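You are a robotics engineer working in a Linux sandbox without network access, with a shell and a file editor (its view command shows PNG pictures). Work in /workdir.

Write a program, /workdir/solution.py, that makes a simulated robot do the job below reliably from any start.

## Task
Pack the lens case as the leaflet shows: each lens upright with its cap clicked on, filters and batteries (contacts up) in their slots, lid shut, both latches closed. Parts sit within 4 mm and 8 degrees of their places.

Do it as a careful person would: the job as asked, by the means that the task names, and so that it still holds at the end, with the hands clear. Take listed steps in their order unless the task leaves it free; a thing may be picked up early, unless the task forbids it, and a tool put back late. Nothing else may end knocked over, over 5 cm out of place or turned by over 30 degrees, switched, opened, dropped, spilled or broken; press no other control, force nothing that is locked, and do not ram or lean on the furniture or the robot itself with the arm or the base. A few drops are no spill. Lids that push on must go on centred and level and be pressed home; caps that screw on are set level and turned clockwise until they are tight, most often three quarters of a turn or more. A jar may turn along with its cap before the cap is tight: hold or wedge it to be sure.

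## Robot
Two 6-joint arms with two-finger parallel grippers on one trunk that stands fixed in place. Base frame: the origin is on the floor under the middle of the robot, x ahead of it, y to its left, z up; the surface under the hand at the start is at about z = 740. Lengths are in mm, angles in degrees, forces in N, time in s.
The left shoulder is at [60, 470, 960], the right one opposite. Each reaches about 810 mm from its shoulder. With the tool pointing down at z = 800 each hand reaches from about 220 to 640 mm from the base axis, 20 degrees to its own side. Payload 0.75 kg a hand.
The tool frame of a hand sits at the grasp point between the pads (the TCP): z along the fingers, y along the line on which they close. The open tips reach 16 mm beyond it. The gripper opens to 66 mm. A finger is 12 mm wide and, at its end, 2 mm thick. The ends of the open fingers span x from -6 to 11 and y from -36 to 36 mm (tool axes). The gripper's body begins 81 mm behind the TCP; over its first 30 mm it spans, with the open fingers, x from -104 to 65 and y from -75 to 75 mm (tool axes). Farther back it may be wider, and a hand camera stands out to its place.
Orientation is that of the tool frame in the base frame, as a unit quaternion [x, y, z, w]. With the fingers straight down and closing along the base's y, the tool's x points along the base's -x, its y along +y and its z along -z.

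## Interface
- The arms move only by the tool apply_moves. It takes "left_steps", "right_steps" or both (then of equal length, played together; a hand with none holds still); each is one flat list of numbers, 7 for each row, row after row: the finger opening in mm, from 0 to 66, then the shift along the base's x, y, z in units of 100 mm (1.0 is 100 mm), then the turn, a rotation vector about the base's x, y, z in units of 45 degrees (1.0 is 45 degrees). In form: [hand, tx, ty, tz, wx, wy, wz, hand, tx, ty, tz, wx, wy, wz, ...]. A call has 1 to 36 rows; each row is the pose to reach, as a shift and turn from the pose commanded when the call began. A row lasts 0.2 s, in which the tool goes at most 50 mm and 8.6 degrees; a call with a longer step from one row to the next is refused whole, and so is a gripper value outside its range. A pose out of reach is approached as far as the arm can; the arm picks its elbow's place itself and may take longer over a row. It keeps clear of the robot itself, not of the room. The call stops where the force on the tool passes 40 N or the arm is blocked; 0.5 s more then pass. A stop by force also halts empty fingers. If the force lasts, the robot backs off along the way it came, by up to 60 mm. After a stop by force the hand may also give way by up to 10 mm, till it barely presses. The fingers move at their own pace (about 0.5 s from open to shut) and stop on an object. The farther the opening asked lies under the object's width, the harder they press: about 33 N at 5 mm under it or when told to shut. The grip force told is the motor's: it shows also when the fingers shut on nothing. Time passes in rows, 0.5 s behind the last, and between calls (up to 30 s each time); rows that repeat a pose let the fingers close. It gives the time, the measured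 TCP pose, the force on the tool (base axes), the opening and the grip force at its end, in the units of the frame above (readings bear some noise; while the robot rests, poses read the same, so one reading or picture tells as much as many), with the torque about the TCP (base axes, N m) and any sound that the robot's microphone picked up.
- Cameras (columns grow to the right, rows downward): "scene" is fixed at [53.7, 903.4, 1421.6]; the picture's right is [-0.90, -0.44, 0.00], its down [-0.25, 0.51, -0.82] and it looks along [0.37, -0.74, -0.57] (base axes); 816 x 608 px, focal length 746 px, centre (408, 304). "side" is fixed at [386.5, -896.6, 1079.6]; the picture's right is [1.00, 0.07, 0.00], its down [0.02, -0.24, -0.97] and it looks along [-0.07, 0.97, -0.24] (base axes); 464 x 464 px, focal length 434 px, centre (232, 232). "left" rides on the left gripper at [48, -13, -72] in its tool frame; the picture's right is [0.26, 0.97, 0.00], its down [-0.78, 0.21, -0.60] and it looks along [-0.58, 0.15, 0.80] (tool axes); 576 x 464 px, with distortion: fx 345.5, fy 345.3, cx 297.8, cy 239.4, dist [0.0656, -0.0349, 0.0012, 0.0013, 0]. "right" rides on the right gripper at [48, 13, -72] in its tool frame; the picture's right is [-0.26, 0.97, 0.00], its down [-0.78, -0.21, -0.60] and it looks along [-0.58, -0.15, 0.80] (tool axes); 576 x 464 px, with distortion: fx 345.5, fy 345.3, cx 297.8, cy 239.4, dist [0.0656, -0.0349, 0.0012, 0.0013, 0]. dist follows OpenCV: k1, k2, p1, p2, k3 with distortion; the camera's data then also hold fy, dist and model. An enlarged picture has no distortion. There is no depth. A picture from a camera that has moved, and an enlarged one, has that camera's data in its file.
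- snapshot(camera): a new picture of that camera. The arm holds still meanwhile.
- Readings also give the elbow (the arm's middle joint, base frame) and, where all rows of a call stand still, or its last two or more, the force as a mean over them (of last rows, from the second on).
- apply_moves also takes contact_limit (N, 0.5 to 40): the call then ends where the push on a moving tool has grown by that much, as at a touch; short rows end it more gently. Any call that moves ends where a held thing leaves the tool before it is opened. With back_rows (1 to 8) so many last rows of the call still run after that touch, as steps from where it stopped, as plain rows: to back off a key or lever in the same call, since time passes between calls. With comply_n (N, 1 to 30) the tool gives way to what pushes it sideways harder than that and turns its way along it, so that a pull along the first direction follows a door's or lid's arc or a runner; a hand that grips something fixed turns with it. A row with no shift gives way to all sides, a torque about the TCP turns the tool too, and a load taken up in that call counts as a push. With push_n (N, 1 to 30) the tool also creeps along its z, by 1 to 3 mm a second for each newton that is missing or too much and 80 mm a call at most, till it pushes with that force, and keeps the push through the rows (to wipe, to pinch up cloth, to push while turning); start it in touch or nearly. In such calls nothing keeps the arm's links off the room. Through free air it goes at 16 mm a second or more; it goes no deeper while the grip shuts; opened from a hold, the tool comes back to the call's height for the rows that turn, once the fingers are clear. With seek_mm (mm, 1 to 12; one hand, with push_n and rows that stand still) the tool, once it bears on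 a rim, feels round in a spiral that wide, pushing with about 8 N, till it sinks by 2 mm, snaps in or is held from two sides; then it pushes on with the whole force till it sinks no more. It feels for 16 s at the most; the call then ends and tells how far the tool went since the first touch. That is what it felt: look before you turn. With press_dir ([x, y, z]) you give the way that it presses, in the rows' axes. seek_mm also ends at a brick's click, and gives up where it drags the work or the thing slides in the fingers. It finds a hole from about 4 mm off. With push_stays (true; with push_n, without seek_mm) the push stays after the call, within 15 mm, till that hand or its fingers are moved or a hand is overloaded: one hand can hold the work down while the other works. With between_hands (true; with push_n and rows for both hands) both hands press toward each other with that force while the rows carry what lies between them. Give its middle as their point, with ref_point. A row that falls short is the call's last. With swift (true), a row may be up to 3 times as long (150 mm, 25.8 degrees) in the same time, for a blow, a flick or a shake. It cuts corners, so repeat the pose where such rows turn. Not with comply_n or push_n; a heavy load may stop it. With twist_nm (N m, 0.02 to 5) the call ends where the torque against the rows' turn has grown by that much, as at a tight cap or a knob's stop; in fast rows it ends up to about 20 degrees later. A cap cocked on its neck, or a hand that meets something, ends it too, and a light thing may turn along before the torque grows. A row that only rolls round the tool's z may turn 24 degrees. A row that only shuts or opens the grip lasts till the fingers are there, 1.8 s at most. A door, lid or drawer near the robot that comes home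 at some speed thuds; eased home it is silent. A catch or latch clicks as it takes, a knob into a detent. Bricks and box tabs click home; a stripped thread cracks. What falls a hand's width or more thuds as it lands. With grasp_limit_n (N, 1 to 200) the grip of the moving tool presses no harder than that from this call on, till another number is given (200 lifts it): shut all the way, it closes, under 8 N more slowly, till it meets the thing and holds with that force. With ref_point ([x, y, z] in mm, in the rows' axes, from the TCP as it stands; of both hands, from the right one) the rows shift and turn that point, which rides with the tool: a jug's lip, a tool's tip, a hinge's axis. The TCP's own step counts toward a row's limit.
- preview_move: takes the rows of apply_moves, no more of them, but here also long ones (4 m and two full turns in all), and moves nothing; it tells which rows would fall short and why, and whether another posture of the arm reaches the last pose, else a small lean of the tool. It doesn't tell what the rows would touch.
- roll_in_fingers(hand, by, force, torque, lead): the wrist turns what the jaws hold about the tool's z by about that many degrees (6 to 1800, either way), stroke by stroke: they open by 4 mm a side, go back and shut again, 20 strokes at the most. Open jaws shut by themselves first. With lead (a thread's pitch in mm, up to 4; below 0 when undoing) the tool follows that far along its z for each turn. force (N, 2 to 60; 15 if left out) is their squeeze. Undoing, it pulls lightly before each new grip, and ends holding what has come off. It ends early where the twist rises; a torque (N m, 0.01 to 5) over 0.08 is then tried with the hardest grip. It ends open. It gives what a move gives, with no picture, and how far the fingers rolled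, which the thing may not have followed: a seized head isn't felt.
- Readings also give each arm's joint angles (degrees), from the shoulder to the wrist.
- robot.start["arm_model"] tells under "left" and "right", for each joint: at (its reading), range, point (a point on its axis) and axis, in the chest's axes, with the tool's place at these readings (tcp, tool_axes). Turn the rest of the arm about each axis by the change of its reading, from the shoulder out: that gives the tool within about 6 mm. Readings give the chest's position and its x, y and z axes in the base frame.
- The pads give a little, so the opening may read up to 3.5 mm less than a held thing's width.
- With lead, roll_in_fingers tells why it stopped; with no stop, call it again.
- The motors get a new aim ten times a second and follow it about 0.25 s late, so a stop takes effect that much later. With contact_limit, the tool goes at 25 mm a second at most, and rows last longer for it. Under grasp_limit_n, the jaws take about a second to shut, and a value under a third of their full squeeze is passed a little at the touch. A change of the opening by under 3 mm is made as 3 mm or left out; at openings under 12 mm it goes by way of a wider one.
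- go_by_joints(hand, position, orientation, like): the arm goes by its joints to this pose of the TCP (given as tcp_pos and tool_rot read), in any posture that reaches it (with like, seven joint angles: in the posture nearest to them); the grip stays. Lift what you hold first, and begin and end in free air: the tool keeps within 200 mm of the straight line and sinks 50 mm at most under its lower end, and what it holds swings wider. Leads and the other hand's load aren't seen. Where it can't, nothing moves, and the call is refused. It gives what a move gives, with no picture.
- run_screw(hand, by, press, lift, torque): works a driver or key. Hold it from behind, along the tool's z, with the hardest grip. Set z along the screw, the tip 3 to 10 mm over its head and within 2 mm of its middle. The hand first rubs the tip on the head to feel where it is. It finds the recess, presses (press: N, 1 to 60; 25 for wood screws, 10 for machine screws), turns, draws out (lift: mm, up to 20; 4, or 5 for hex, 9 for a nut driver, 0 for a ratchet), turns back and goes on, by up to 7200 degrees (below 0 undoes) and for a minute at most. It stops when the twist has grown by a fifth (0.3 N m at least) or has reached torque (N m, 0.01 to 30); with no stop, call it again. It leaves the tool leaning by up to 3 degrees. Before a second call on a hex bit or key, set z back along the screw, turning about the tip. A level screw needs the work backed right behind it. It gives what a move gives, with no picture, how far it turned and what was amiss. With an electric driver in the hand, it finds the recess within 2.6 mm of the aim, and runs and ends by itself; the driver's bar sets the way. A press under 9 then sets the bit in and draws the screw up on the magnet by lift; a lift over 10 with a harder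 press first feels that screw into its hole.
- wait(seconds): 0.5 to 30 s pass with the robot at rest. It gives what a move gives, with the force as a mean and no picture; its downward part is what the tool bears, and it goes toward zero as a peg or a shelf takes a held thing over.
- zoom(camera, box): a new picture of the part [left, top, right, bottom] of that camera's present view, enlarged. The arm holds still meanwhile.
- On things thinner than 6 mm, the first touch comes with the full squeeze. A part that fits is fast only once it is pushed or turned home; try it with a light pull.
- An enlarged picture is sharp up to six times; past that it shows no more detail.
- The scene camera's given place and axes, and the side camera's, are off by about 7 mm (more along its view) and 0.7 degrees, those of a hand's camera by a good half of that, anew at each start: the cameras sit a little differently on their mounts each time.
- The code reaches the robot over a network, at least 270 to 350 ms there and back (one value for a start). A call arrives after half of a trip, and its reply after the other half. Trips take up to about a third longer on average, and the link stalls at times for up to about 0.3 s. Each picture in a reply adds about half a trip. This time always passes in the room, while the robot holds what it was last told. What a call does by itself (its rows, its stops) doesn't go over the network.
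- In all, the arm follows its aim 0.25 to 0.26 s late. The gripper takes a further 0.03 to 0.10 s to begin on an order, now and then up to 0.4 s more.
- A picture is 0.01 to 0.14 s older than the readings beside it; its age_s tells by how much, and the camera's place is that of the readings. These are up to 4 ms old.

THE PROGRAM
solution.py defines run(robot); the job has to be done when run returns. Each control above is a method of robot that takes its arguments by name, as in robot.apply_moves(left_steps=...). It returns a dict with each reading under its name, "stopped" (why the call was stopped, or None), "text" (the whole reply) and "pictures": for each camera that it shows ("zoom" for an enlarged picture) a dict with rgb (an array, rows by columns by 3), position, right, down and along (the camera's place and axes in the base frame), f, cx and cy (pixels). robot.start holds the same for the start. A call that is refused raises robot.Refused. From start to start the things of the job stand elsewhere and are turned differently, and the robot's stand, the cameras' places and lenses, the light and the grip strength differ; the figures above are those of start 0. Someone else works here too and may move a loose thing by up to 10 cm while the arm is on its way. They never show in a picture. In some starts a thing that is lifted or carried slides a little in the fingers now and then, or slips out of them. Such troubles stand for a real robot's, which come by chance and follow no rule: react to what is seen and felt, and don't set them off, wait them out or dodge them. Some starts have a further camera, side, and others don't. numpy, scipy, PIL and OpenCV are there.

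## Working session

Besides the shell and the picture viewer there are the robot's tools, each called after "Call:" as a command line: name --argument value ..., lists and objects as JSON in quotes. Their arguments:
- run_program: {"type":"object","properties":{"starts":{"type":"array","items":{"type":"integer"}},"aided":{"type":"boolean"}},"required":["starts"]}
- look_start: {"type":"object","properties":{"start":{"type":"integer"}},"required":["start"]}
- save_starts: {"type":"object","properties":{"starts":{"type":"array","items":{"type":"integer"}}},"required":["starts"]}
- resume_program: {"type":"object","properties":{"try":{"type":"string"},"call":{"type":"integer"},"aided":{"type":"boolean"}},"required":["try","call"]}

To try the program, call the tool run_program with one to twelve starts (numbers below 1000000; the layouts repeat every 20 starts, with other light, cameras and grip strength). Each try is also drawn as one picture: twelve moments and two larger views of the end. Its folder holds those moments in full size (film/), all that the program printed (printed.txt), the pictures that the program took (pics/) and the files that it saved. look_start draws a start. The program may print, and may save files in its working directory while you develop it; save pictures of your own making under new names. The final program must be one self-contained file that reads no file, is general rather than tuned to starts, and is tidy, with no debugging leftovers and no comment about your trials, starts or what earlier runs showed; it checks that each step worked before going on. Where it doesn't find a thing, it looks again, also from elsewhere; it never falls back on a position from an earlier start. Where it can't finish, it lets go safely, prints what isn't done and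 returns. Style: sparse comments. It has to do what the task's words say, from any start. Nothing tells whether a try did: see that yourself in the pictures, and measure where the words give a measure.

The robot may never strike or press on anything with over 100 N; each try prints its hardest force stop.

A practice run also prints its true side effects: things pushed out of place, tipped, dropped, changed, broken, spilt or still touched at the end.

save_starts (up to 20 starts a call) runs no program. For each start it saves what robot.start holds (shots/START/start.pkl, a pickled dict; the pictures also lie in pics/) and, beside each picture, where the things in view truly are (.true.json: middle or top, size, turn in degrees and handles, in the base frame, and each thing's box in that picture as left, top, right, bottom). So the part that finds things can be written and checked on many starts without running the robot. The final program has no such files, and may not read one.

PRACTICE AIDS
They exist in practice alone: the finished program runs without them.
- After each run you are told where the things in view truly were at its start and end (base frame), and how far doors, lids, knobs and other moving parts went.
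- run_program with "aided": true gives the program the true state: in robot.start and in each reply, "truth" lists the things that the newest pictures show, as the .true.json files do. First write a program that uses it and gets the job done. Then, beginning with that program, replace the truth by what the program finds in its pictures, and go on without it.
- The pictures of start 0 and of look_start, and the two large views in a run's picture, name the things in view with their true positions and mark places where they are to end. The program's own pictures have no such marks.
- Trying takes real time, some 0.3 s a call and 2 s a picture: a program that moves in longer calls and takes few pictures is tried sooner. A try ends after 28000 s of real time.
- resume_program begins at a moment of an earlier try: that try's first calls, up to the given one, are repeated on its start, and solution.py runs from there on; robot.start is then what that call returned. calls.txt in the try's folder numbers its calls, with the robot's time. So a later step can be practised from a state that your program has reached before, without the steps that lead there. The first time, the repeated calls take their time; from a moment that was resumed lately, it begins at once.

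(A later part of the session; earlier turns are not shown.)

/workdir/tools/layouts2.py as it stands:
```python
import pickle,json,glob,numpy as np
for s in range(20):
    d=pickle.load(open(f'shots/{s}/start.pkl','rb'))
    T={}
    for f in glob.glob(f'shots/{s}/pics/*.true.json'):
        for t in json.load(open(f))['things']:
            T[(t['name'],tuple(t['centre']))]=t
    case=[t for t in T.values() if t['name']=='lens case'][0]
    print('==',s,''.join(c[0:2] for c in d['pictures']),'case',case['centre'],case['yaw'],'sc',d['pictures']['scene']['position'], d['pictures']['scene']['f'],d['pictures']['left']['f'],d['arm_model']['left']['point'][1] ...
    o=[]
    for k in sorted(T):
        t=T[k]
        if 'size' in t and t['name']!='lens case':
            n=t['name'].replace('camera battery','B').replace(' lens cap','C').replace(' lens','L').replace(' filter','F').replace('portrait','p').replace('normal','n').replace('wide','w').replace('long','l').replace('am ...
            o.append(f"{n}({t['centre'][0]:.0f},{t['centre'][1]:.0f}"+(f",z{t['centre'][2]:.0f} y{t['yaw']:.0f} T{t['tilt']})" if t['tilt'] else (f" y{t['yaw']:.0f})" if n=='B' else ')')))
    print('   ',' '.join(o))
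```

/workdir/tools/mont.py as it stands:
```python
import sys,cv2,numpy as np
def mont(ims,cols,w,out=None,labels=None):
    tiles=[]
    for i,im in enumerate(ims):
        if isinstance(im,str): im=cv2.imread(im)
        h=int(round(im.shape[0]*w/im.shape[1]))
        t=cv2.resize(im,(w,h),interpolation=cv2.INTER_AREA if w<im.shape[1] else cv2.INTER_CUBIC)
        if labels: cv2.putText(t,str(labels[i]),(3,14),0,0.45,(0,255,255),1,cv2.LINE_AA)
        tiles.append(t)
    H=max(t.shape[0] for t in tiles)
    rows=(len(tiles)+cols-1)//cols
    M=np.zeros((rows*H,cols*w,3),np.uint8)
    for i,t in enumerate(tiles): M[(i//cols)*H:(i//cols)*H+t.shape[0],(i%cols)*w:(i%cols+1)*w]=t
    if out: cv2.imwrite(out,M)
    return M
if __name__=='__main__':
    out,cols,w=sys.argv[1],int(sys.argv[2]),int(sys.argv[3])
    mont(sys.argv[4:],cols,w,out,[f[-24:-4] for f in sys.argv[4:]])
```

View /workdir/tmp/m.png

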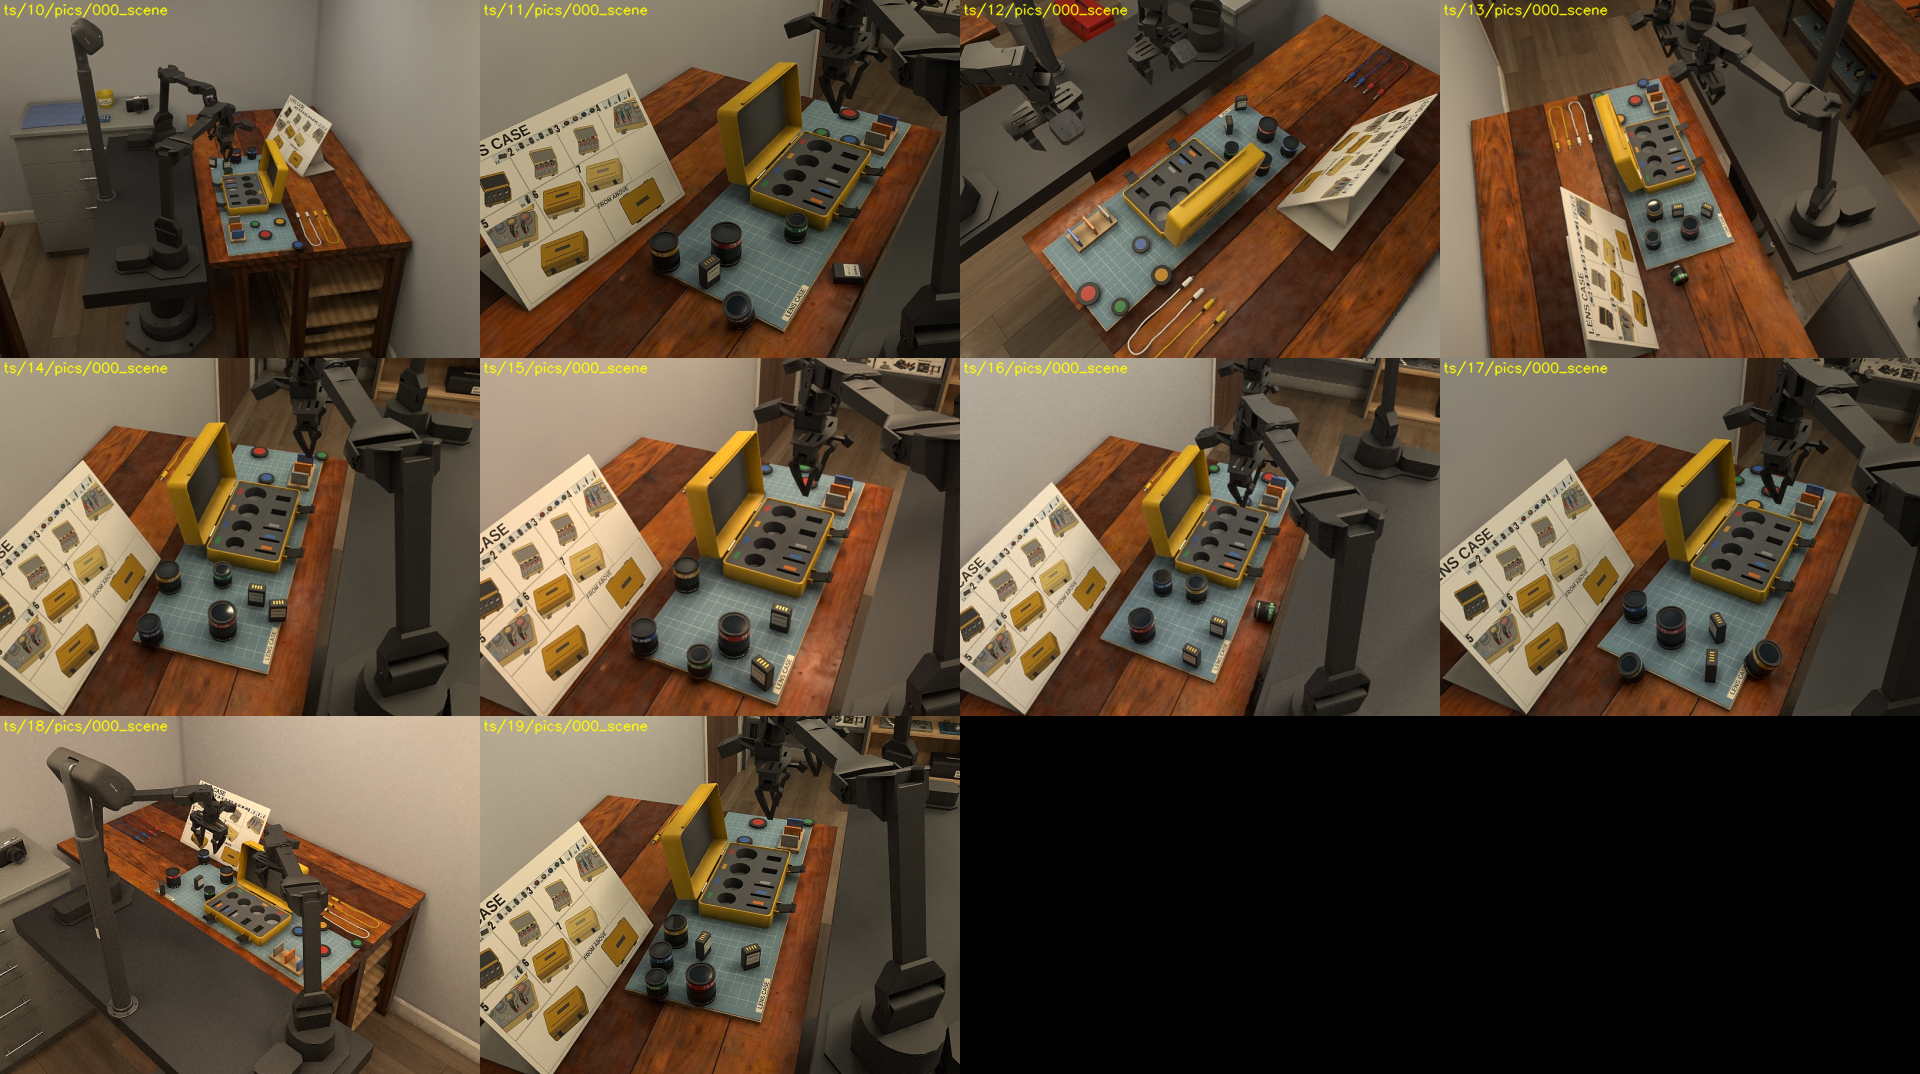

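```bash
cd /workdir; sed -i "s/case=\[t for t in T.values() if t\['name'\]=='lens case'\]\[0\]/case=([t for t in T.values() if t['name']=='lens case']+[dict(centre=0,yaw=0)])[0]/" tools/layouts2.py; python3 tools/layouts2.py | tail -24; python3 -c "
import cv2
im=cv2.imread('shots/7/pics/000_scene.png')[120:450,0:420]
cv2.imwrite('tmp/m.png',cv2.resize(im,None,fx=3.5,fy=3.5,interpolation=cv2.INTER_CUBIC))"
```

```text
== 8 scrilesi case 0 0 sc [-237.8  505.6 1596.5] 648.2 345.5 [60.0, 470.0, 0.0]
    aF(330,-245) B(285,283 y-90) B(287,329 y123) bF(330,-295) gF(330,-195) lL(359,314) lC(444,-315) nL(514,398) nC(445,-188) pL(511,213) pC(548,-239) wL(310,476,z762 y177 T90) wC(583,-341,z752 y-87 T23)
== 9 scrilesi case [399.0, 20.0, 773.0] -90.0 sc [-290.3  602.3 1448.3] 650.2 345.5 [60.0, 470.0, 0.0]
    aF(330,-245) B(363,259 y134) B(492,371 y42) bF(330,-295) gF(330,-195) lL(398,340) lC(378,-342) nL(561,358) nC(436,-176) pL(535,275) pC(537,-157) wL(425,245) wC(506,-364)
== 10 scrilesi case [399.0, 20.0, 773.0] -90.0 sc [  103.5 -1875.3  2004. ] 835.2 345.5 [60.0, 470.0, 0.0]
    aF(330,-245) B(295,330 y57) B(360,293 y101) bF(330,-295) gF(330,-195) lL(418,364) lC(446,-283) nL(508,391) nC(562,-371) pL(542,238) pC(525,-205) wL(358,208) wC(417,-204)
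== 11 scrilesi case [399.0, 20.0, 773.0] -90.0 sc [  89.7  913.2 1455.7] 835.2 345.5 [60.0, 470.0, 0.0]
    aF(330,-245) B(234,241,z750 y-63 T90) B(445,396 y166) bF(330,-295) gF(330,-195) lL(453,325) lC(445,-331) nL(356,440,z774 y-153 T19) nC(393,-196) pL(543,401) pC(561,-160) wL(362,204) wC(471,-193)
== 12 scrilesi case [399.0, 20.0, 773.0] -90.0 sc [ 838.5 -328.1 1720.1] 632.2 345.5 [60.0, 470.0, 0.0]
    aF(330,-245) B(313,386 y-32) B(351,286 y-126) bF(330,-295) gF(330,-195) lL(453,354) lC(468,-357) nL(544,357) nC(459,-177) pL(525,245) pC(562,-193) wL(426,217) wC(550,-319)
== 13 scrilesi case 0 0 sc [ 636.3  950.9 1965.7] 733.2 345.5 [60.0, 470.0, 0.0]
    aF(330,-245) B(329,302 y-139) B(419,271 y-99) bF(330,-295) gF(330,-195) lL(405,347) lC(409,-277) nL(525,345) nC(352,-364) pL(490,249) pC(494,-199) wL(485,471,z762 y-175 T90) wC(540,-347)
== 14 scrilesi case [399.0, 20.0, 773.0] -90.0 sc [ 206.8  873.3 1544.2] 757.6 345.5 [60.0, 470.0, 0.0]
    aF(330,-245) B(291,286 y-72) B(344,257 y-85) bF(330,-295) gF(330,-195) lL(394,348) lC(485,-341) nL(531,406) nC(430,-205) pL(549,264) pC(581,-255,z753 y-61 T20) wL(435,219) wC(288,-372)
== 15 scrilesi case [399.0, 20.0, 773.0] -90.0 sc [ 170.5  904.6 1469.4] 835.2 345.5 [60.0, 470.0, 0.0]
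    aF(330,-245) B(319,391 y-113) B(330,255 y-90) bF(330,-295) gF(330,-195) lL(394,337) lC(430,-300) nL(547,402) nC(568,-324) pL(552,219) pC(546,-188) wL(429,411) wC(462,-378)
== 16 scrilesi case [399.0, 20.0, 773.0] -90.0 sc [ 143.3  838.7 1611.3] 713.2 345.5 [60.0, 470.0, 0.0]
    aF(330,-245) B(316,303 y88) B(344,395 y83) bF(330,-295) gF(330,-195) lL(479,372) lC(371,-346) nL(494,234) nC(411,-189) pL(406,220) pC(568,-201) wL(231,202,z762 y97 T90) wC(567,-322)
== 17 scrilesi case 0 0 sc [ 155.7  857.4 1503.8] 779.9 345.5 [60.0, 470.0, 0.0]
    aF(330,-245) B(341,372 y22) B(368,285 y50) bF(330,-295) gF(330,-195) lL(447,334) lC(449,-279) nL(543,316) nC(527,-374) pL(261,312,z777 y5 T19) pC(467,-182) wL(472,441,z770 y27 T19) wC(559,-283)
== 18 scrilesi case 0 0 sc [-660.2 -882.2 1961.1] 835.2 345.5 [60.0, 470.0, 0.0]
    aF(330,-195) B(288,427 y146) B(413,344 y-84) bF(330,-245) gF(330,-145) lL(358,438) lC(452,-246) nL(559,467) nC(475,-123) pL(525,295) pC(560,-167) wL(395,262) wC(567,-315)
== 19 scrilesi case 0 0 sc [ 199.4  950.9 1477.8] 755.6 345.5 [60.0, 470.0, 0.0]
    aF(330,-245) B(333,286 y-50) B(441,282 y-10) bF(330,-295) gF(330,-195) lL(410,391) lC(451,-318) nL(515,343) nC(467,-200) pL(514,260) pC(561,-169) wL(498,409) wC(296,-368)
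```

Call:
look_start --start 7

```text
time_s: 0.0
left_tcp_pos: [361.1, 210.1, 1037.9]
left_tool_rot: [0.002, 1.0, 0.007, -0.008]
left_force: [0.2, -0.2, 0.8]
left_moment: [0.02, -0.03, 0.03]
left_grip_width: 66.1
left_gripper_force: 0.1
left_joint angles: [40.8, 8.3, 0.0, 83.7, 0.0, 89.2, 40.5]
left_elbow: [137.1, 402.8, 1247.9]
right_tcp_pos: [271.4, -98.3, 1060.7]
right_tool_rot: [-0.003, 1.0, -0.009, -0.005]
right_force: [-0.6, 0.9, 0.5]
right_moment: [0.0, -0.05, 0.0]
right_grip_width: 66.1
right_gripper_force: 0.1
right_joint angles: [60.3, 14.5, 0.0, 70.8, 0.1, 95.9, 60.0]
right_elbow: [126.0, -354.9, 1236.1]
chest position: [-0.0, 0.2, 960.0]
chest axes: [[1.0, 0.0, 0.0], [0.0, 1.0, 0.0], [0.0, 0.0, 1.0]]
pictures: runs/002_start7/pics/000_scene.png, runs/002_start7/pics/000_right.png, runs/002_start7/pics/000_left.png, runs/002_start7/pics/000_side.png
```

View /workdir/tmp/m.png

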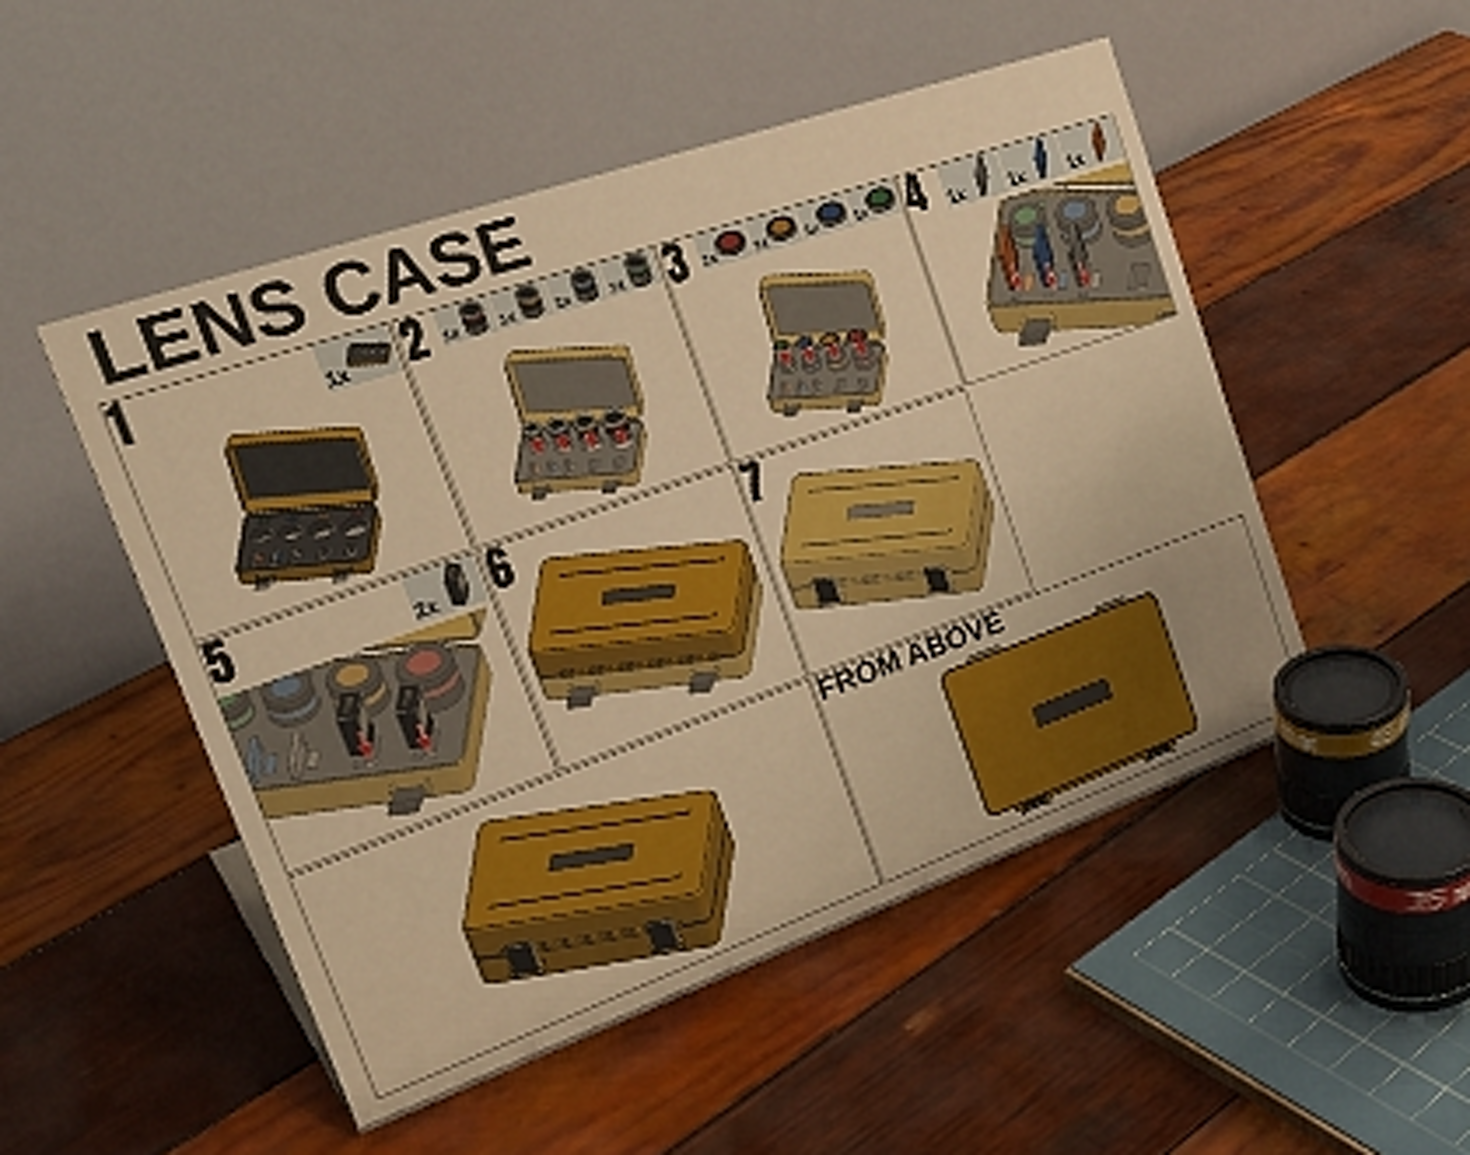

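View /workdir/runs/002_start7/pics/000_scene.png

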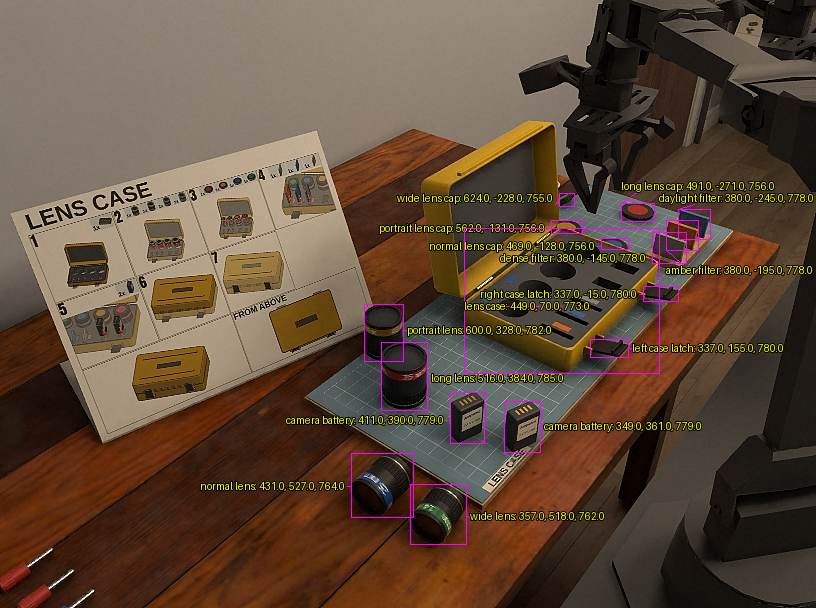

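```bash
cd /workdir; cat > solution.py <<'E'
import numpy as np, time, pickle, os, sys
def run(robot):
    print(os.getcwd(), [a for a in dir(robot) if not a.startswith('_')])
    def show(tag,r,t0):
        print('---',tag,'real',round(time.time()-t0,2),list(r.keys()),list(r.get('pictures',{})));print(r['text'])
    t=time.time(); r=robot.apply_moves(left_steps=[66,0,0.4,0,0,0,0, 66,0,0.8,0,0,0,0, 66,0,1.2,0,0,0,0,66,0,1.6,0,0,0,0]); show('mv',r,t)
    t=time.time(); r=robot.wait(seconds=0.5); show('wait',r,t)
    t=time.time(); r=robot.snapshot(camera='left'); show('snap',r,t)
    t=time.time(); r=robot.zoom(camera='side',box=[140,0,300,170]); show('zoom',r,t)
    print({k:(v if k!='rgb' else v.shape) for k,v in r['pictures']['zoom'].items()})
    t=time.time(); r=robot.zoom(camera='left',box=[100,0,388,232]); show('zoom',r,t)
    print({k:(v if k!='rgb' else v.shape) for k,v in r['pictures']['zoom'].items()})
    t=time.time(); r=robot.preview_move(left_steps=[66,1,-3,-2,0,0,0]); show('prev',r,t)
    t=time.time(); r=robot.go_by_joints(hand='left',position=[380,300,950],orientation=[0,1,0,0]); show('gbj',r,t)
    t=time.time(); r=robot.apply_moves(left_steps=[66,0,0,0,0,0,0],right_steps=[30,0,0,0,0,0,0]); show('mv',r,t)
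    t=time.time(); r=robot.apply_moves(right_steps=[0,0,0,0,0,0,0]); show('mv',r,t)
    t=time.time(); r=robot.zoom(camera='scene',box=[380,0,640,200]); show('zoom',r,t)
    t=time.time(); r=robot.zoom(camera='scene',box=[0,150,320,560]); show('zoom',r,t)
E
```

```text
(no output)
```

Call:
run_program --starts '[0]'

```text
start 0: the program ran to its end; ended at 9 s after 11 calls; force stops 0; side effects: none; picture: runs/003_start0/film.png
truly, at the start (base frame, mm): wide lens middle [431.0, 207.0, 776.0], turned 0.0 degrees; normal lens middle [518.0, 407.0, 779.0], turned 146.0 degrees; portrait lens middle [525.0, 245.0, 782.0], turned -90.0 degrees; long lens middle [284.0, 255.0, 785.0], turned -52.0 degrees; amber filter middle [330.0, -245.0, 778.0], turned -90.0 degrees; daylight filter middle [330.0, -295.0, 778.0], turned -90.0 degrees; dense filter middle [330.0, -195.0, 778.0], turned -90.0 degrees; camera battery middle [379.0, 277.0, 779.0], turned 100.0 degrees; camera battery middle [393.0, 346.0, 779.0], turned 111.0 degrees; wide lens cap middle [341.0, -344.0, 756.0], turned 3.0 degrees; normal lens cap middle [580.0, -304.0, 753.0], turned -13.0 degrees; portrait lens cap middle [477.0, -200.0, 756.0], turned -156.0 degrees; long lens cap middle [430.0, -300.0, 756.0], turned -90.0 degrees; left case latch middle [287.0, 105.0, 780.0], turned to 75.0 degrees (shut 0.0, open 75.0); lens case lid middle [552.0, 20.0, 882.0], turned to 100.0 degrees (shut 0.0, open 100.0); lens case middle [399.0, 20.0, 773.0], turned -90.0 degrees
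truly, at the end (base frame, mm): wide lens middle [431.0, 207.0, 776.0], turned 0.0 degrees; normal lens middle [518.0, 407.0, 779.0], turned 146.0 degrees; portrait lens middle [525.0, 245.0, 782.0], turned -90.0 degrees; long lens middle [284.0, 255.0, 785.0], turned -52.0 degrees; amber filter middle [330.0, -245.0, 778.0], turned -90.0 degrees; daylight filter middle [330.0, -295.0, 778.0], turned -90.0 degrees; dense filter middle [330.0, -195.0, 778.0], turned -90.0 degrees; camera battery middle [379.0, 277.0, 779.0], turned 100.0 degrees; camera battery middle [393.0, 346.0, 779.0], turned 111.0 degrees; wide lens cap middle [341.0, -344.0, 756.0], turned 3.0 degrees; normal lens cap middle [580.0, -304.0, 753.0], turned -13.0 degrees; portrait lens cap middle [477.0, -200.0, 756.0], turned -156.0 degrees; long lens cap middle [430.0, -300.0, 756.0], turned -90.0 degrees; left case latch middle [287.0, 105.0, 780.0], turned to 75.0 degrees (shut 0.0, open 75.0); right case latch middle [287.0, -65.0, 780.0], turned to 75.0 degrees (shut 0.0, open 75.0); lens case middle [399.0, 20.0, 773.0], turned -90.0 degrees
truly, parts that move: left case latch turns from 0 (shut) to 75 (open) degrees: 75 at the start, 75 to 75 on the way, 75 at the end; lens case lid turns from 0 (shut) to 100 (open) degrees: 100 at the start, 100 to 100 on the way, 100 at the end; right case latch turns from 0 (shut) to 75 (open) degrees: 75 at the start, 75 to 75 on the way, 75 at the end
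es'] []
time_s: 7.0
left_tcp_pos: [379.3, 300.0, 946.6]
left_tool_rot: [0.0, 1.0, 0.002, -0.005]
left_force: [1.4, -0.3, 2.1]
left_mean force: [1.16, -0.39, 2.03]
left_moment: [0.01, 0.07, 0.06]
left_grip_width: 65.9
left_gripper_force: 0.2
left_joint angles: [28.0, 4.7, 0.0, 106.4, 0.2, 69.6, 27.8]
left_elbow: [133.9, 431.1, 1253.8]
right_tcp_pos: [299.0, -189.5, 1080.7]
right_tool_rot: [-0.003, 1.0, -0.008, -0.006]
right_force: [0.4, -0.2, -0.8]
right_mean force: [0.04, 0.27, -0.03]
right_moment: [0.03, -0.09, -0.02]
right_grip_width: 30.0
right_gripper_force: 0.0
right_joint angles: [49.6, 2.6, 0.0, 82.9, 0.0, 95.7, 49.3]
right_elbow: [108.1, -414.0, 1256.8]
left joints allow a turn about the tool's z of: [200.0, -140.0]
right joints allow a turn about the tool's z of: [120.0, -220.0]
chest position: [-0.0, 0.1, 959.9]
chest axes: [[1.0, 0.0, 0.0], [0.0, 1.0, 0.0], [0.0, 0.0, 1.0]]
--- mv real 0.64 ['stopped', 'text', 'time_s', 'left_tcp_pos', 'left_tool_rot', 'left_force', 'left_mean force', 'left_moment', 'left_grip_width', 'left_gripper_force', 'left_joint angles', 'left_elbow', 'right_tcp_pos', 'right_tool_rot', 'right_force', 'right_mean force', 'right_moment', 'right_grip_width', 'right_gripper_force', 'right_joint angles', 'right_elbow', "right joints allow a turn about the tool's z of", 'chest position', 'chest axes', 'pictures'] []
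time_s: 8.2
left_tcp_pos: [379.2, 300.1, 946.4]
left_tool_rot: [0.0, 1.0, 0.002, -0.006]
left_force: [1.1, -0.4, 2.3]
left_mean force: [1.05, -0.61, 2.15]
left_moment: [0.03, 0.07, -0.03]
left_grip_width: 65.9
left_gripper_force: 0.1
left_joint angles: [28.0, 4.7, 0.0, 106.4, 0.2, 69.6, 27.8]
left_elbow: [133.9, 431.1, 1253.8]
right_tcp_pos: [299.0, -189.5, 1080.7]
right_tool_rot: [-0.003, 1.0, -0.008, -0.006]
right_force: [-0.4, 0.4, -1.0]
right_mean force: [0.28, 0.3, -0.2]
right_moment: [0.06, -0.06, -0.02]
right_grip_width: 0.0
right_gripper_force: 25.9
right_joint angles: [49.6, 2.6, 0.0, 82.9, 0.0, 95.7, 49.3]
right_elbow: [108.1, -414.0, 1256.8]
right joints allow a turn about the tool's z of: [120.0, -220.0]
chest position: [-0.0, 0.1, 959.9]
chest axes: [[1.0, 0.0, 0.0], [0.0, 1.0, 0.0], [0.0, 0.0, 1.0]]
--- zoom real 1.1 ['stopped', 'text', '3.04 times; it has an f, cx and cy of its own', 'pictures'] ['zoom']
3.04 times; it has an f, cx and cy of its own
--- zoom real 0.94 ['stopped', 'text', '1.48 times; it has an f, cx and cy of its own', 'pictures'] ['zoom']
1.48 times; it has an f, cx and cy of its own
```

```bash
cd /workdir; ls -R runs/003_start0; cat runs/003_start0/calls.txt; grep -v -E '^(left_|right_|chest)' runs/003_start0/printed.txt | cut -c1-420 | head -50; python3 tools/mont.py tmp/m.png 3 620 runs/003_start0/pics/00[1-9]*.png runs/003_start0/pics/01*.png
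```

```text
runs/003_start0:
calls.txt
film
film.png
pics
printed.txt
solution.py

runs/003_start0/film:
00_0s.png
01_0s.png
02_0s.png
03_6s.png
04_6s.png
05_6s.png
06_6s.png
07_6s.png
08_6s.png
09_9s.png
10_9s.png
11_9s.png

runs/003_start0/pics:
000_left.json
000_left.png
000_right.json
000_right.png
000_scene.json
000_scene.png
000_side.json
000_side.png
003_left.json
003_left.png
004_zoom.json
004_zoom.png
005_zoom.json
005_zoom.png
011_zoom.json
011_zoom.png
012_zoom.json
012_zoom.png
1 1.5 s apply_moves
2 2.8 s wait
3 3.2 s snapshot
4 3.6 s zoom
5 4.1 s zoom
6 4.5 s preview_move
7 5.8 s go_by_joints
8 7.0 s apply_moves
9 8.2 s apply_moves
10 8.5 s zoom
11 9.0 s zoom
/workdir/runs/003_start0 ['Refused', 'start']
--- mv real 1.0 ['stopped', 'text', 'time_s', 'left_tcp_pos', 'left_tool_rot', 'left_force', 'left_moment', 'left_grip_width', 'left_gripper_force', 'left_joint angles', 'left_elbow', 'right_tcp_pos', 'right_tool_rot', 'right_force', 'right_moment', 'right_grip_width', 'right_gripper_force', 'right_joint angles', 'right_elbow', "left joints allow a turn about the tool's z of", 'chest position', 'chest axes', 'picture
time_s: 1.5
left joints allow a turn about the tool's z of: [210.0, -130.0]
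--- wait real 0.77 ['stopped', 'text', 'time_s', 'left_tcp_pos', 'left_tool_rot', 'left_force', 'left_mean force', 'left_moment', 'left_grip_width', 'left_gripper_force', 'left_joint angles', 'left_elbow', 'right_tcp_pos', 'right_tool_rot', 'right_force', 'right_mean force', 'right_moment', 'right_grip_width', 'right_gripper_force', 'right_joint angles', 'right_elbow', 'chest position', 'chest axes', 'pictures'] []
time_s: 2.8
--- snap real 0.89 ['stopped', 'text', 'taken', 'pictures'] ['left']
taken
--- zoom real 1.86 ['stopped', 'text', '2.73 times; it has an f, cx and cy of its own', 'pictures'] ['zoom']
2.73 times; it has an f, cx and cy of its own
{'position': array([ 386.5, -896.6, 1079.6]), 'right': array([0.9974, 0.0727, 0.    ]), 'down': array([ 0.0178, -0.2436, -0.9697]), 'along': array([-0.0705,  0.9671, -0.2442]), 'f': 1183.3, 'cx': 264.8, 'cy': 633.2, 'age_s': 0.116, 'rgb': (464, 464, 3)}
--- zoom real 0.85 ['stopped', 'text', '2.02 times; it has an f, cx and cy of its own', 'pictures'] ['zoom']
2.02 times; it has an f, cx and cy of its own
{'position': array([ 302.1,  215.6, 1085.7]), 'right': array([-0.252 ,  0.9674,  0.0222]), 'down': array([0.7898, 0.1923, 0.5825]), 'along': array([ 0.5593,  0.1644, -0.8125]), 'f': 699.2, 'cx': 394.3, 'cy': 475.2, 'age_s': 0.121, 'rgb': (461, 576, 3)}
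--- prev real 0.35 ['stopped', 'text', 'left hand would fall short', 'pictures'] []
left hand would fall short: row 1 (row 1: joint 2 at its end (1 is at the shoulder); short by 84.0 mm and 0.0 degrees; no clear posture reaches the last pose from here)
--- gbj real 0.8 ['stopped', 'text', 'time_s', 'left_tcp_pos', 'left_tool_rot', 'left_force', 'left_moment', 'left_grip_width', 'left_gripper_force', 'left_joint angles', 'left_elbow', 'right_tcp_pos', 'right_tool_rot', 'right_force', 'right_moment', 'right_grip_width', 'right_gripper_force', 'right_joint angles', 'right_elbow', 'chest position', 'chest axes', 'pictures'] []
time_s: 5.8
--- mv real 1.02 ['stopped', 'text', 'time_s', 'left_tcp_pos', 'left_tool_rot', 'left_force', 'left_mean force', 'left_moment', 'left_grip_width', 'left_gripper_force', 'left_joint angles', 'left_elbow', 'right_tcp_pos', 'right_tool_rot', 'right_force', 'right_mean force', 'right_moment', 'right_grip_width', 'right_gripper_force', 'right_joint angles', 'right_elbow', "left joints allow a turn about the tool's z of", 
time_s: 7.0
left joints allow a turn about the tool's z of: [200.0, -140.0]
right joints allow a turn about the tool's z of: [120.0, -220.0]
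--- mv real 0.64 ['stopped', 'text', 'time_s', 'left_tcp_pos', 'left_tool_rot', 'left_force', 'left_mean force', 'left_moment', 'left_grip_width', 'left_gripper_force', 'left_joint angles', 'left_elbow', 'right_tcp_pos', 'right_tool_rot', 'right_force', 'right_mean force', 'right_moment', 'right_grip_width', 'right_gripper_force', 'right_joint angles', 'right_elbow', "right joints allow a turn about the tool's z of",
time_s: 8.2
right joints allow a turn about the tool's z of: [120.0, -220.0]
--- zoom real 1.1 ['stopped', 'text', '3.04 times; it has an f, cx and cy of its own', 'pictures'] ['zoom']
3.04 times; it has an f, cx and cy of its own
--- zoom real 0.94 ['stopped', 'text', '1.48 times; it has an f, cx and cy of its own', 'pictures'] ['zoom']
1.48 times; it has an f, cx and cy of its own
```

View /workdir/tmp/m.png

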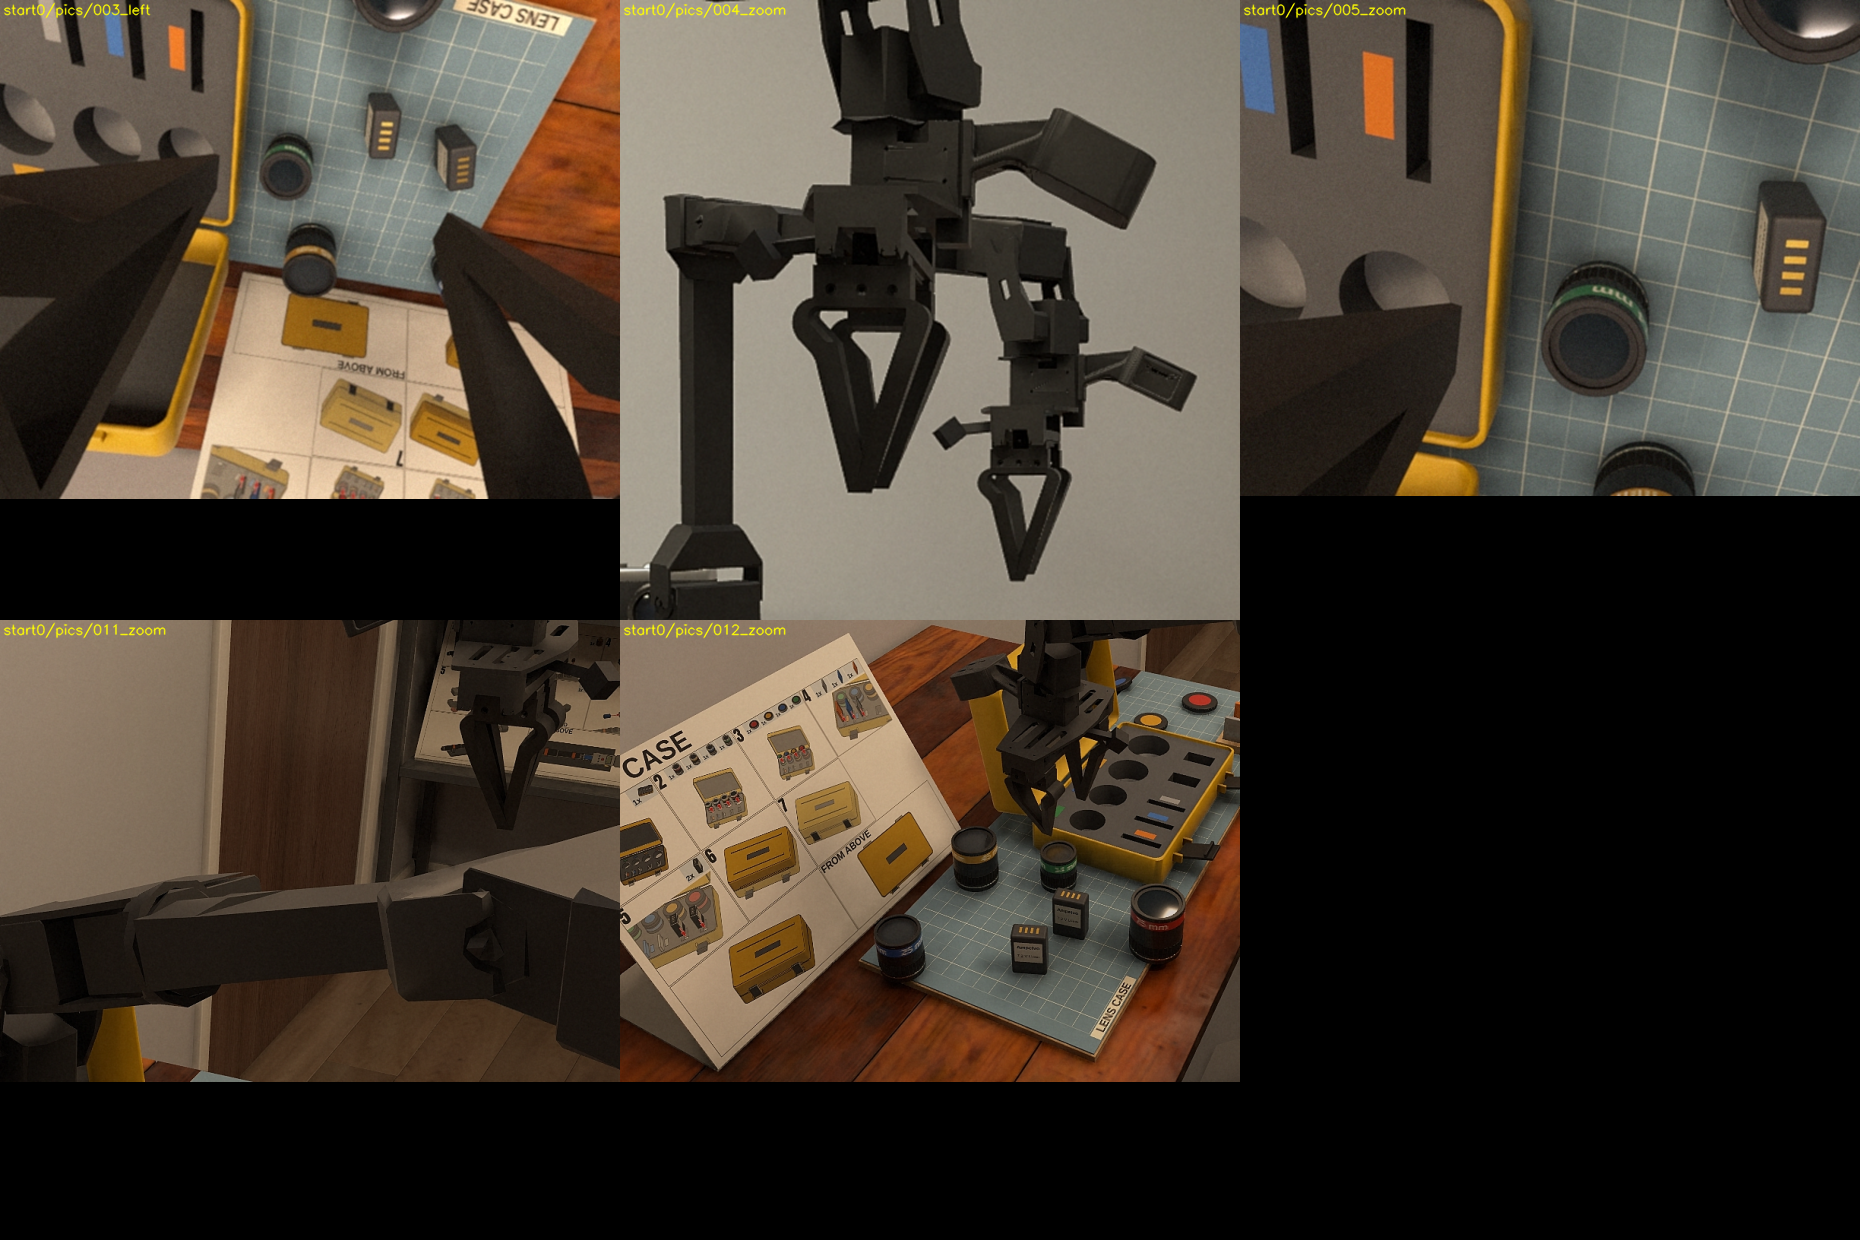

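```bash
cd /workdir; mkdir -p src exp
cat > src/kin.py <<'E'
import numpy as np
from scipy.spatial.transform import Rotation

UP = np.array([0.0, 0.0, 1.0])


def unit(v):
    v = np.asarray(v, float)
    return v / (np.linalg.norm(v, axis=-1, keepdims=True) + 1e-12)


def rot(v):
    """Rotation matrix of a rotation vector in radians."""
    x, y, z = v
    a = (x * x + y * y + z * z) ** 0.5
    K = np.array([[0, -z, y], [z, 0, -x], [-y, x, 0]], float)
    if a < 1e-9:
        return np.eye(3) + K
    return np.eye(3) + np.sin(a) / a * K + (1 - np.cos(a)) / (a * a) * K @ K


def rotvec(R):
    return Rotation.from_matrix(R).as_rotvec()


def rx(deg):
    return rot((np.radians(deg), 0, 0))


def ry(deg):
    return rot((0, np.radians(deg), 0))


def rz(deg):
    return rot((0, 0, np.radians(deg)))


def pose(R=None, p=(0, 0, 0)):
    T = np.eye(4)
    if R is not None:
        T[:3, :3] = R
    T[:3, 3] = p
    return T


def inv(T):
    return pose(T[:3, :3].T, -T[:3, :3].T @ T[:3, 3])


def carry(T, pts):
    return np.asarray(pts) @ T[:3, :3].T + T[:3, 3]


def shifted(T, d):
    return pose(T[:3, :3], T[:3, 3] + d)


def angle_between(A, B):
    return float(np.degrees(np.arccos(np.clip((np.trace(A[:3, :3].T @ B[:3, :3]) - 1) / 2, -1, 1))))


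def tool_rot(heading, tilt, spin=0.0):
    """Fingers lean by tilt towards heading; with spin 0 the camera is on that far side."""
    return rz(heading) @ ry(-tilt) @ np.diag([1.0, -1.0, -1.0]) @ rz(spin)


class Chain:
    """Kinematics of one arm; angles are six joint readings in degrees."""
    ORDER = [0, 1, 3, 4, 5, 6]

    def __init__(self, model, chest):
        P = np.array(model["point"])[self.ORDER]
        A = unit(np.array(model["axis"])[self.ORDER])
        at = np.array(model["at"])[self.ORDER]
        self.range = np.array(model["range"])[self.ORDER]
        self.shoulder = P[1] + chest
        tcp, tool_z = np.array(model["tcp"]), np.array(model["tool_axes"])[2]
        upper, fore = P[2] - P[1], P[4] - P[2]
        self.upper, self.fore = np.linalg.norm(upper), np.linalg.norm(fore)
        self.hand = np.linalg.norm(tcp - P[4])
        self.crank = np.degrees(np.arccos(upper[2] / self.upper)) * np.sign(np.cross(UP, upper) @ A[1]) - at[1]
        self.sign = np.array([np.sign(A[0, 2]), 1, 1, np.sign(A[3] @ fore), 1, np.sign(A[5] @ tool_z)])

    def frames(self, q):
        a = np.asarray(q) * self.sign
        R0 = rz(a[0])
        elbow = self.shoulder + R0 @ ry(a[1] + self.crank)[:, 2] * self.upper
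        R2 = R0 @ ry(a[1] + a[2])
        wrist = elbow + R2[:, 2] * self.fore
        R3 = R2 @ rz(a[3])
        R5 = R3 @ ry(a[4]) @ rz(a[5])
        axes = np.array([UP, R0[:, 1], R0[:, 1], R2[:, 2], R3[:, 1], R5[:, 2]]) * self.sign[:, None]
        points = np.array([self.shoulder, self.shoulder, elbow, wrist, wrist, wrist])
        return pose(R5, wrist + R5[:, 2] * self.hand), axes, points

    def fk(self, q):
        return self.frames(q)[0]

    def ik(self, T, near=None):
        """Elbow-up solution with the wrist bent downwards, or None where out of reach."""
        w = T[:3, 3] - T[:3, 2] * self.hand - self.shoulder
        d = np.linalg.norm(w)
        if not 60 < d < self.upper + self.fore - 0.5:
            return None
        yaw = np.degrees(np.arctan2(w[1], w[0]))
        line = np.degrees(np.arccos(w[2] / d))
        up = line - np.degrees(np.arccos((self.upper ** 2 + d * d - self.fore ** 2) / (2 * self.upper * d)))
        fo = line + np.degrees(np.arccos((self.fore ** 2 + d * d - self.upper ** 2) / (2 * self.fore * d)))
        M = (rz(yaw) @ ry(fo)).T @ T[:3, :3]
        a = np.array([yaw, up - self.crank, fo - up + self.crank, np.degrees(np.arctan2(M[1, 2], M[0, 2])),
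                      np.degrees(np.arccos(np.clip(M[2, 2], -1, 1))), np.degrees(np.arctan2(M[2, 1], -M[2, 0]))])
        q = a * self.sign
        if near is not None:
            q[[3, 5]] += 360 * np.round((near[[3, 5]] - q[[3, 5]]) / 360)
        return q

    def slack(self, q):
        """Degrees left to the nearest joint limit."""
        return float(np.min(np.minimum(q - self.range[:, 0], self.range[:, 1] - q)))
E
cat > tmp/t.py <<'E'
import sys;sys.path.insert(0,'src')
from kin import *
import pickle
for s in [0,1,7,13]:
    d=pickle.load(open(f'shots/{s}/start.pkl','rb'))
    for h in ['left','right']:
        c=Chain(d['arm_model'][h],np.array(d['chest position']))
        q=np.array(d['arm_model'][h]['at'])[c.ORDER]
        T=c.fk(q); Tm=pose(Rotation.from_quat(d[h+'_tool_rot']).as_matrix(),d[h+'_tcp_pos'])
        print(h,np.round([c.upper,c.fore,c.hand,c.crank],2),c.sign,(T[:3,3]-Tm[:3,3]).round(2),round(angle_between(T,Tm),2),(c.ik(Tm)-q).round(2))
        p=d['pictures'][h]; C=pose(np.array([p['right'],p['down'],p['along']]).T,p['position'])
        if s==0: print((inv(T)@C).round(4))
E
python3 tmp/t.py
```

```text
left [305.86 300.05 199.76  11.21] [-1.  1.  1. -1.  1. -1.] [ 0.04  0.01 -0.12] 0.04 [ 0.02  0.01 -0.03 -0.04  0.04  0.02]
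[[ 2.56800e-01 -7.75200e-01 -5.77000e-01  4.74942e+01]
 [ 9.66400e-01  2.05200e-01  1.54500e-01 -1.28005e+01]
 [-1.50000e-03 -5.97400e-01  8.02000e-01 -7.15050e+01]
 [ 0.00000e+00  0.00000e+00  0.00000e+00  1.00000e+00]]
right [305.81 300.06 199.74  11.21] [1. 1. 1. 1. 1. 1.] [-0.32 -0.03 -0.16] 0.11 [ 0.02  0.03 -0.07 -0.09  0.01 -0.03]
[[-2.57000e-01 -7.75200e-01 -5.77000e-01  4.79827e+01]
 [ 9.66400e-01 -2.07400e-01 -1.51900e-01  1.39720e+01]
 [-1.90000e-03 -5.96600e-01  8.02400e-01 -7.23362e+01]
 [ 0.00000e+00  0.00000e+00  0.00000e+00  1.00000e+00]]
left [305.84 299.93 199.75  11.23] [-1.  1.  1. -1.  1. -1.] [-0.23  0.04  0.12] 0.08 [ 0.    0.05 -0.06 -0.05  0.03  0.07]
right [305.85 300.02 199.76  11.23] [1. 1. 1. 1. 1. 1.] [ 0.22  0.03 -0.01] 0.05 [ 0.   -0.03  0.04  0.03 -0.   -0.04]
left [305.84 299.89 199.74  11.24] [-1.  1.  1. -1.  1. -1.] [-0.02  0.17 -0.18] 0.08 [ 0.03  0.01 -0.05 -0.02  0.02  0.1 ]
right [305.89 299.93 199.74  11.23] [1. 1. 1. 1. 1. 1.] [-0.03 -0.06 -0.12] 0.09 [ 0.04 -0.01 -0.   -0.08 -0.02  0.06]
left [305.88 299.95 199.75  11.23] [-1.  1.  1. -1.  1. -1.] [-0.1  -0.17 -0.13] 0.04 [-0.01 -0.02  0.   -0.03  0.02  0.01]
right [305.82 300.01 199.74  11.23] [1. 1. 1. 1. 1. 1.] [-0.03  0.01 -0.11] 0.05 [ 0.01  0.03 -0.06 -0.04  0.07  0.01]
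```

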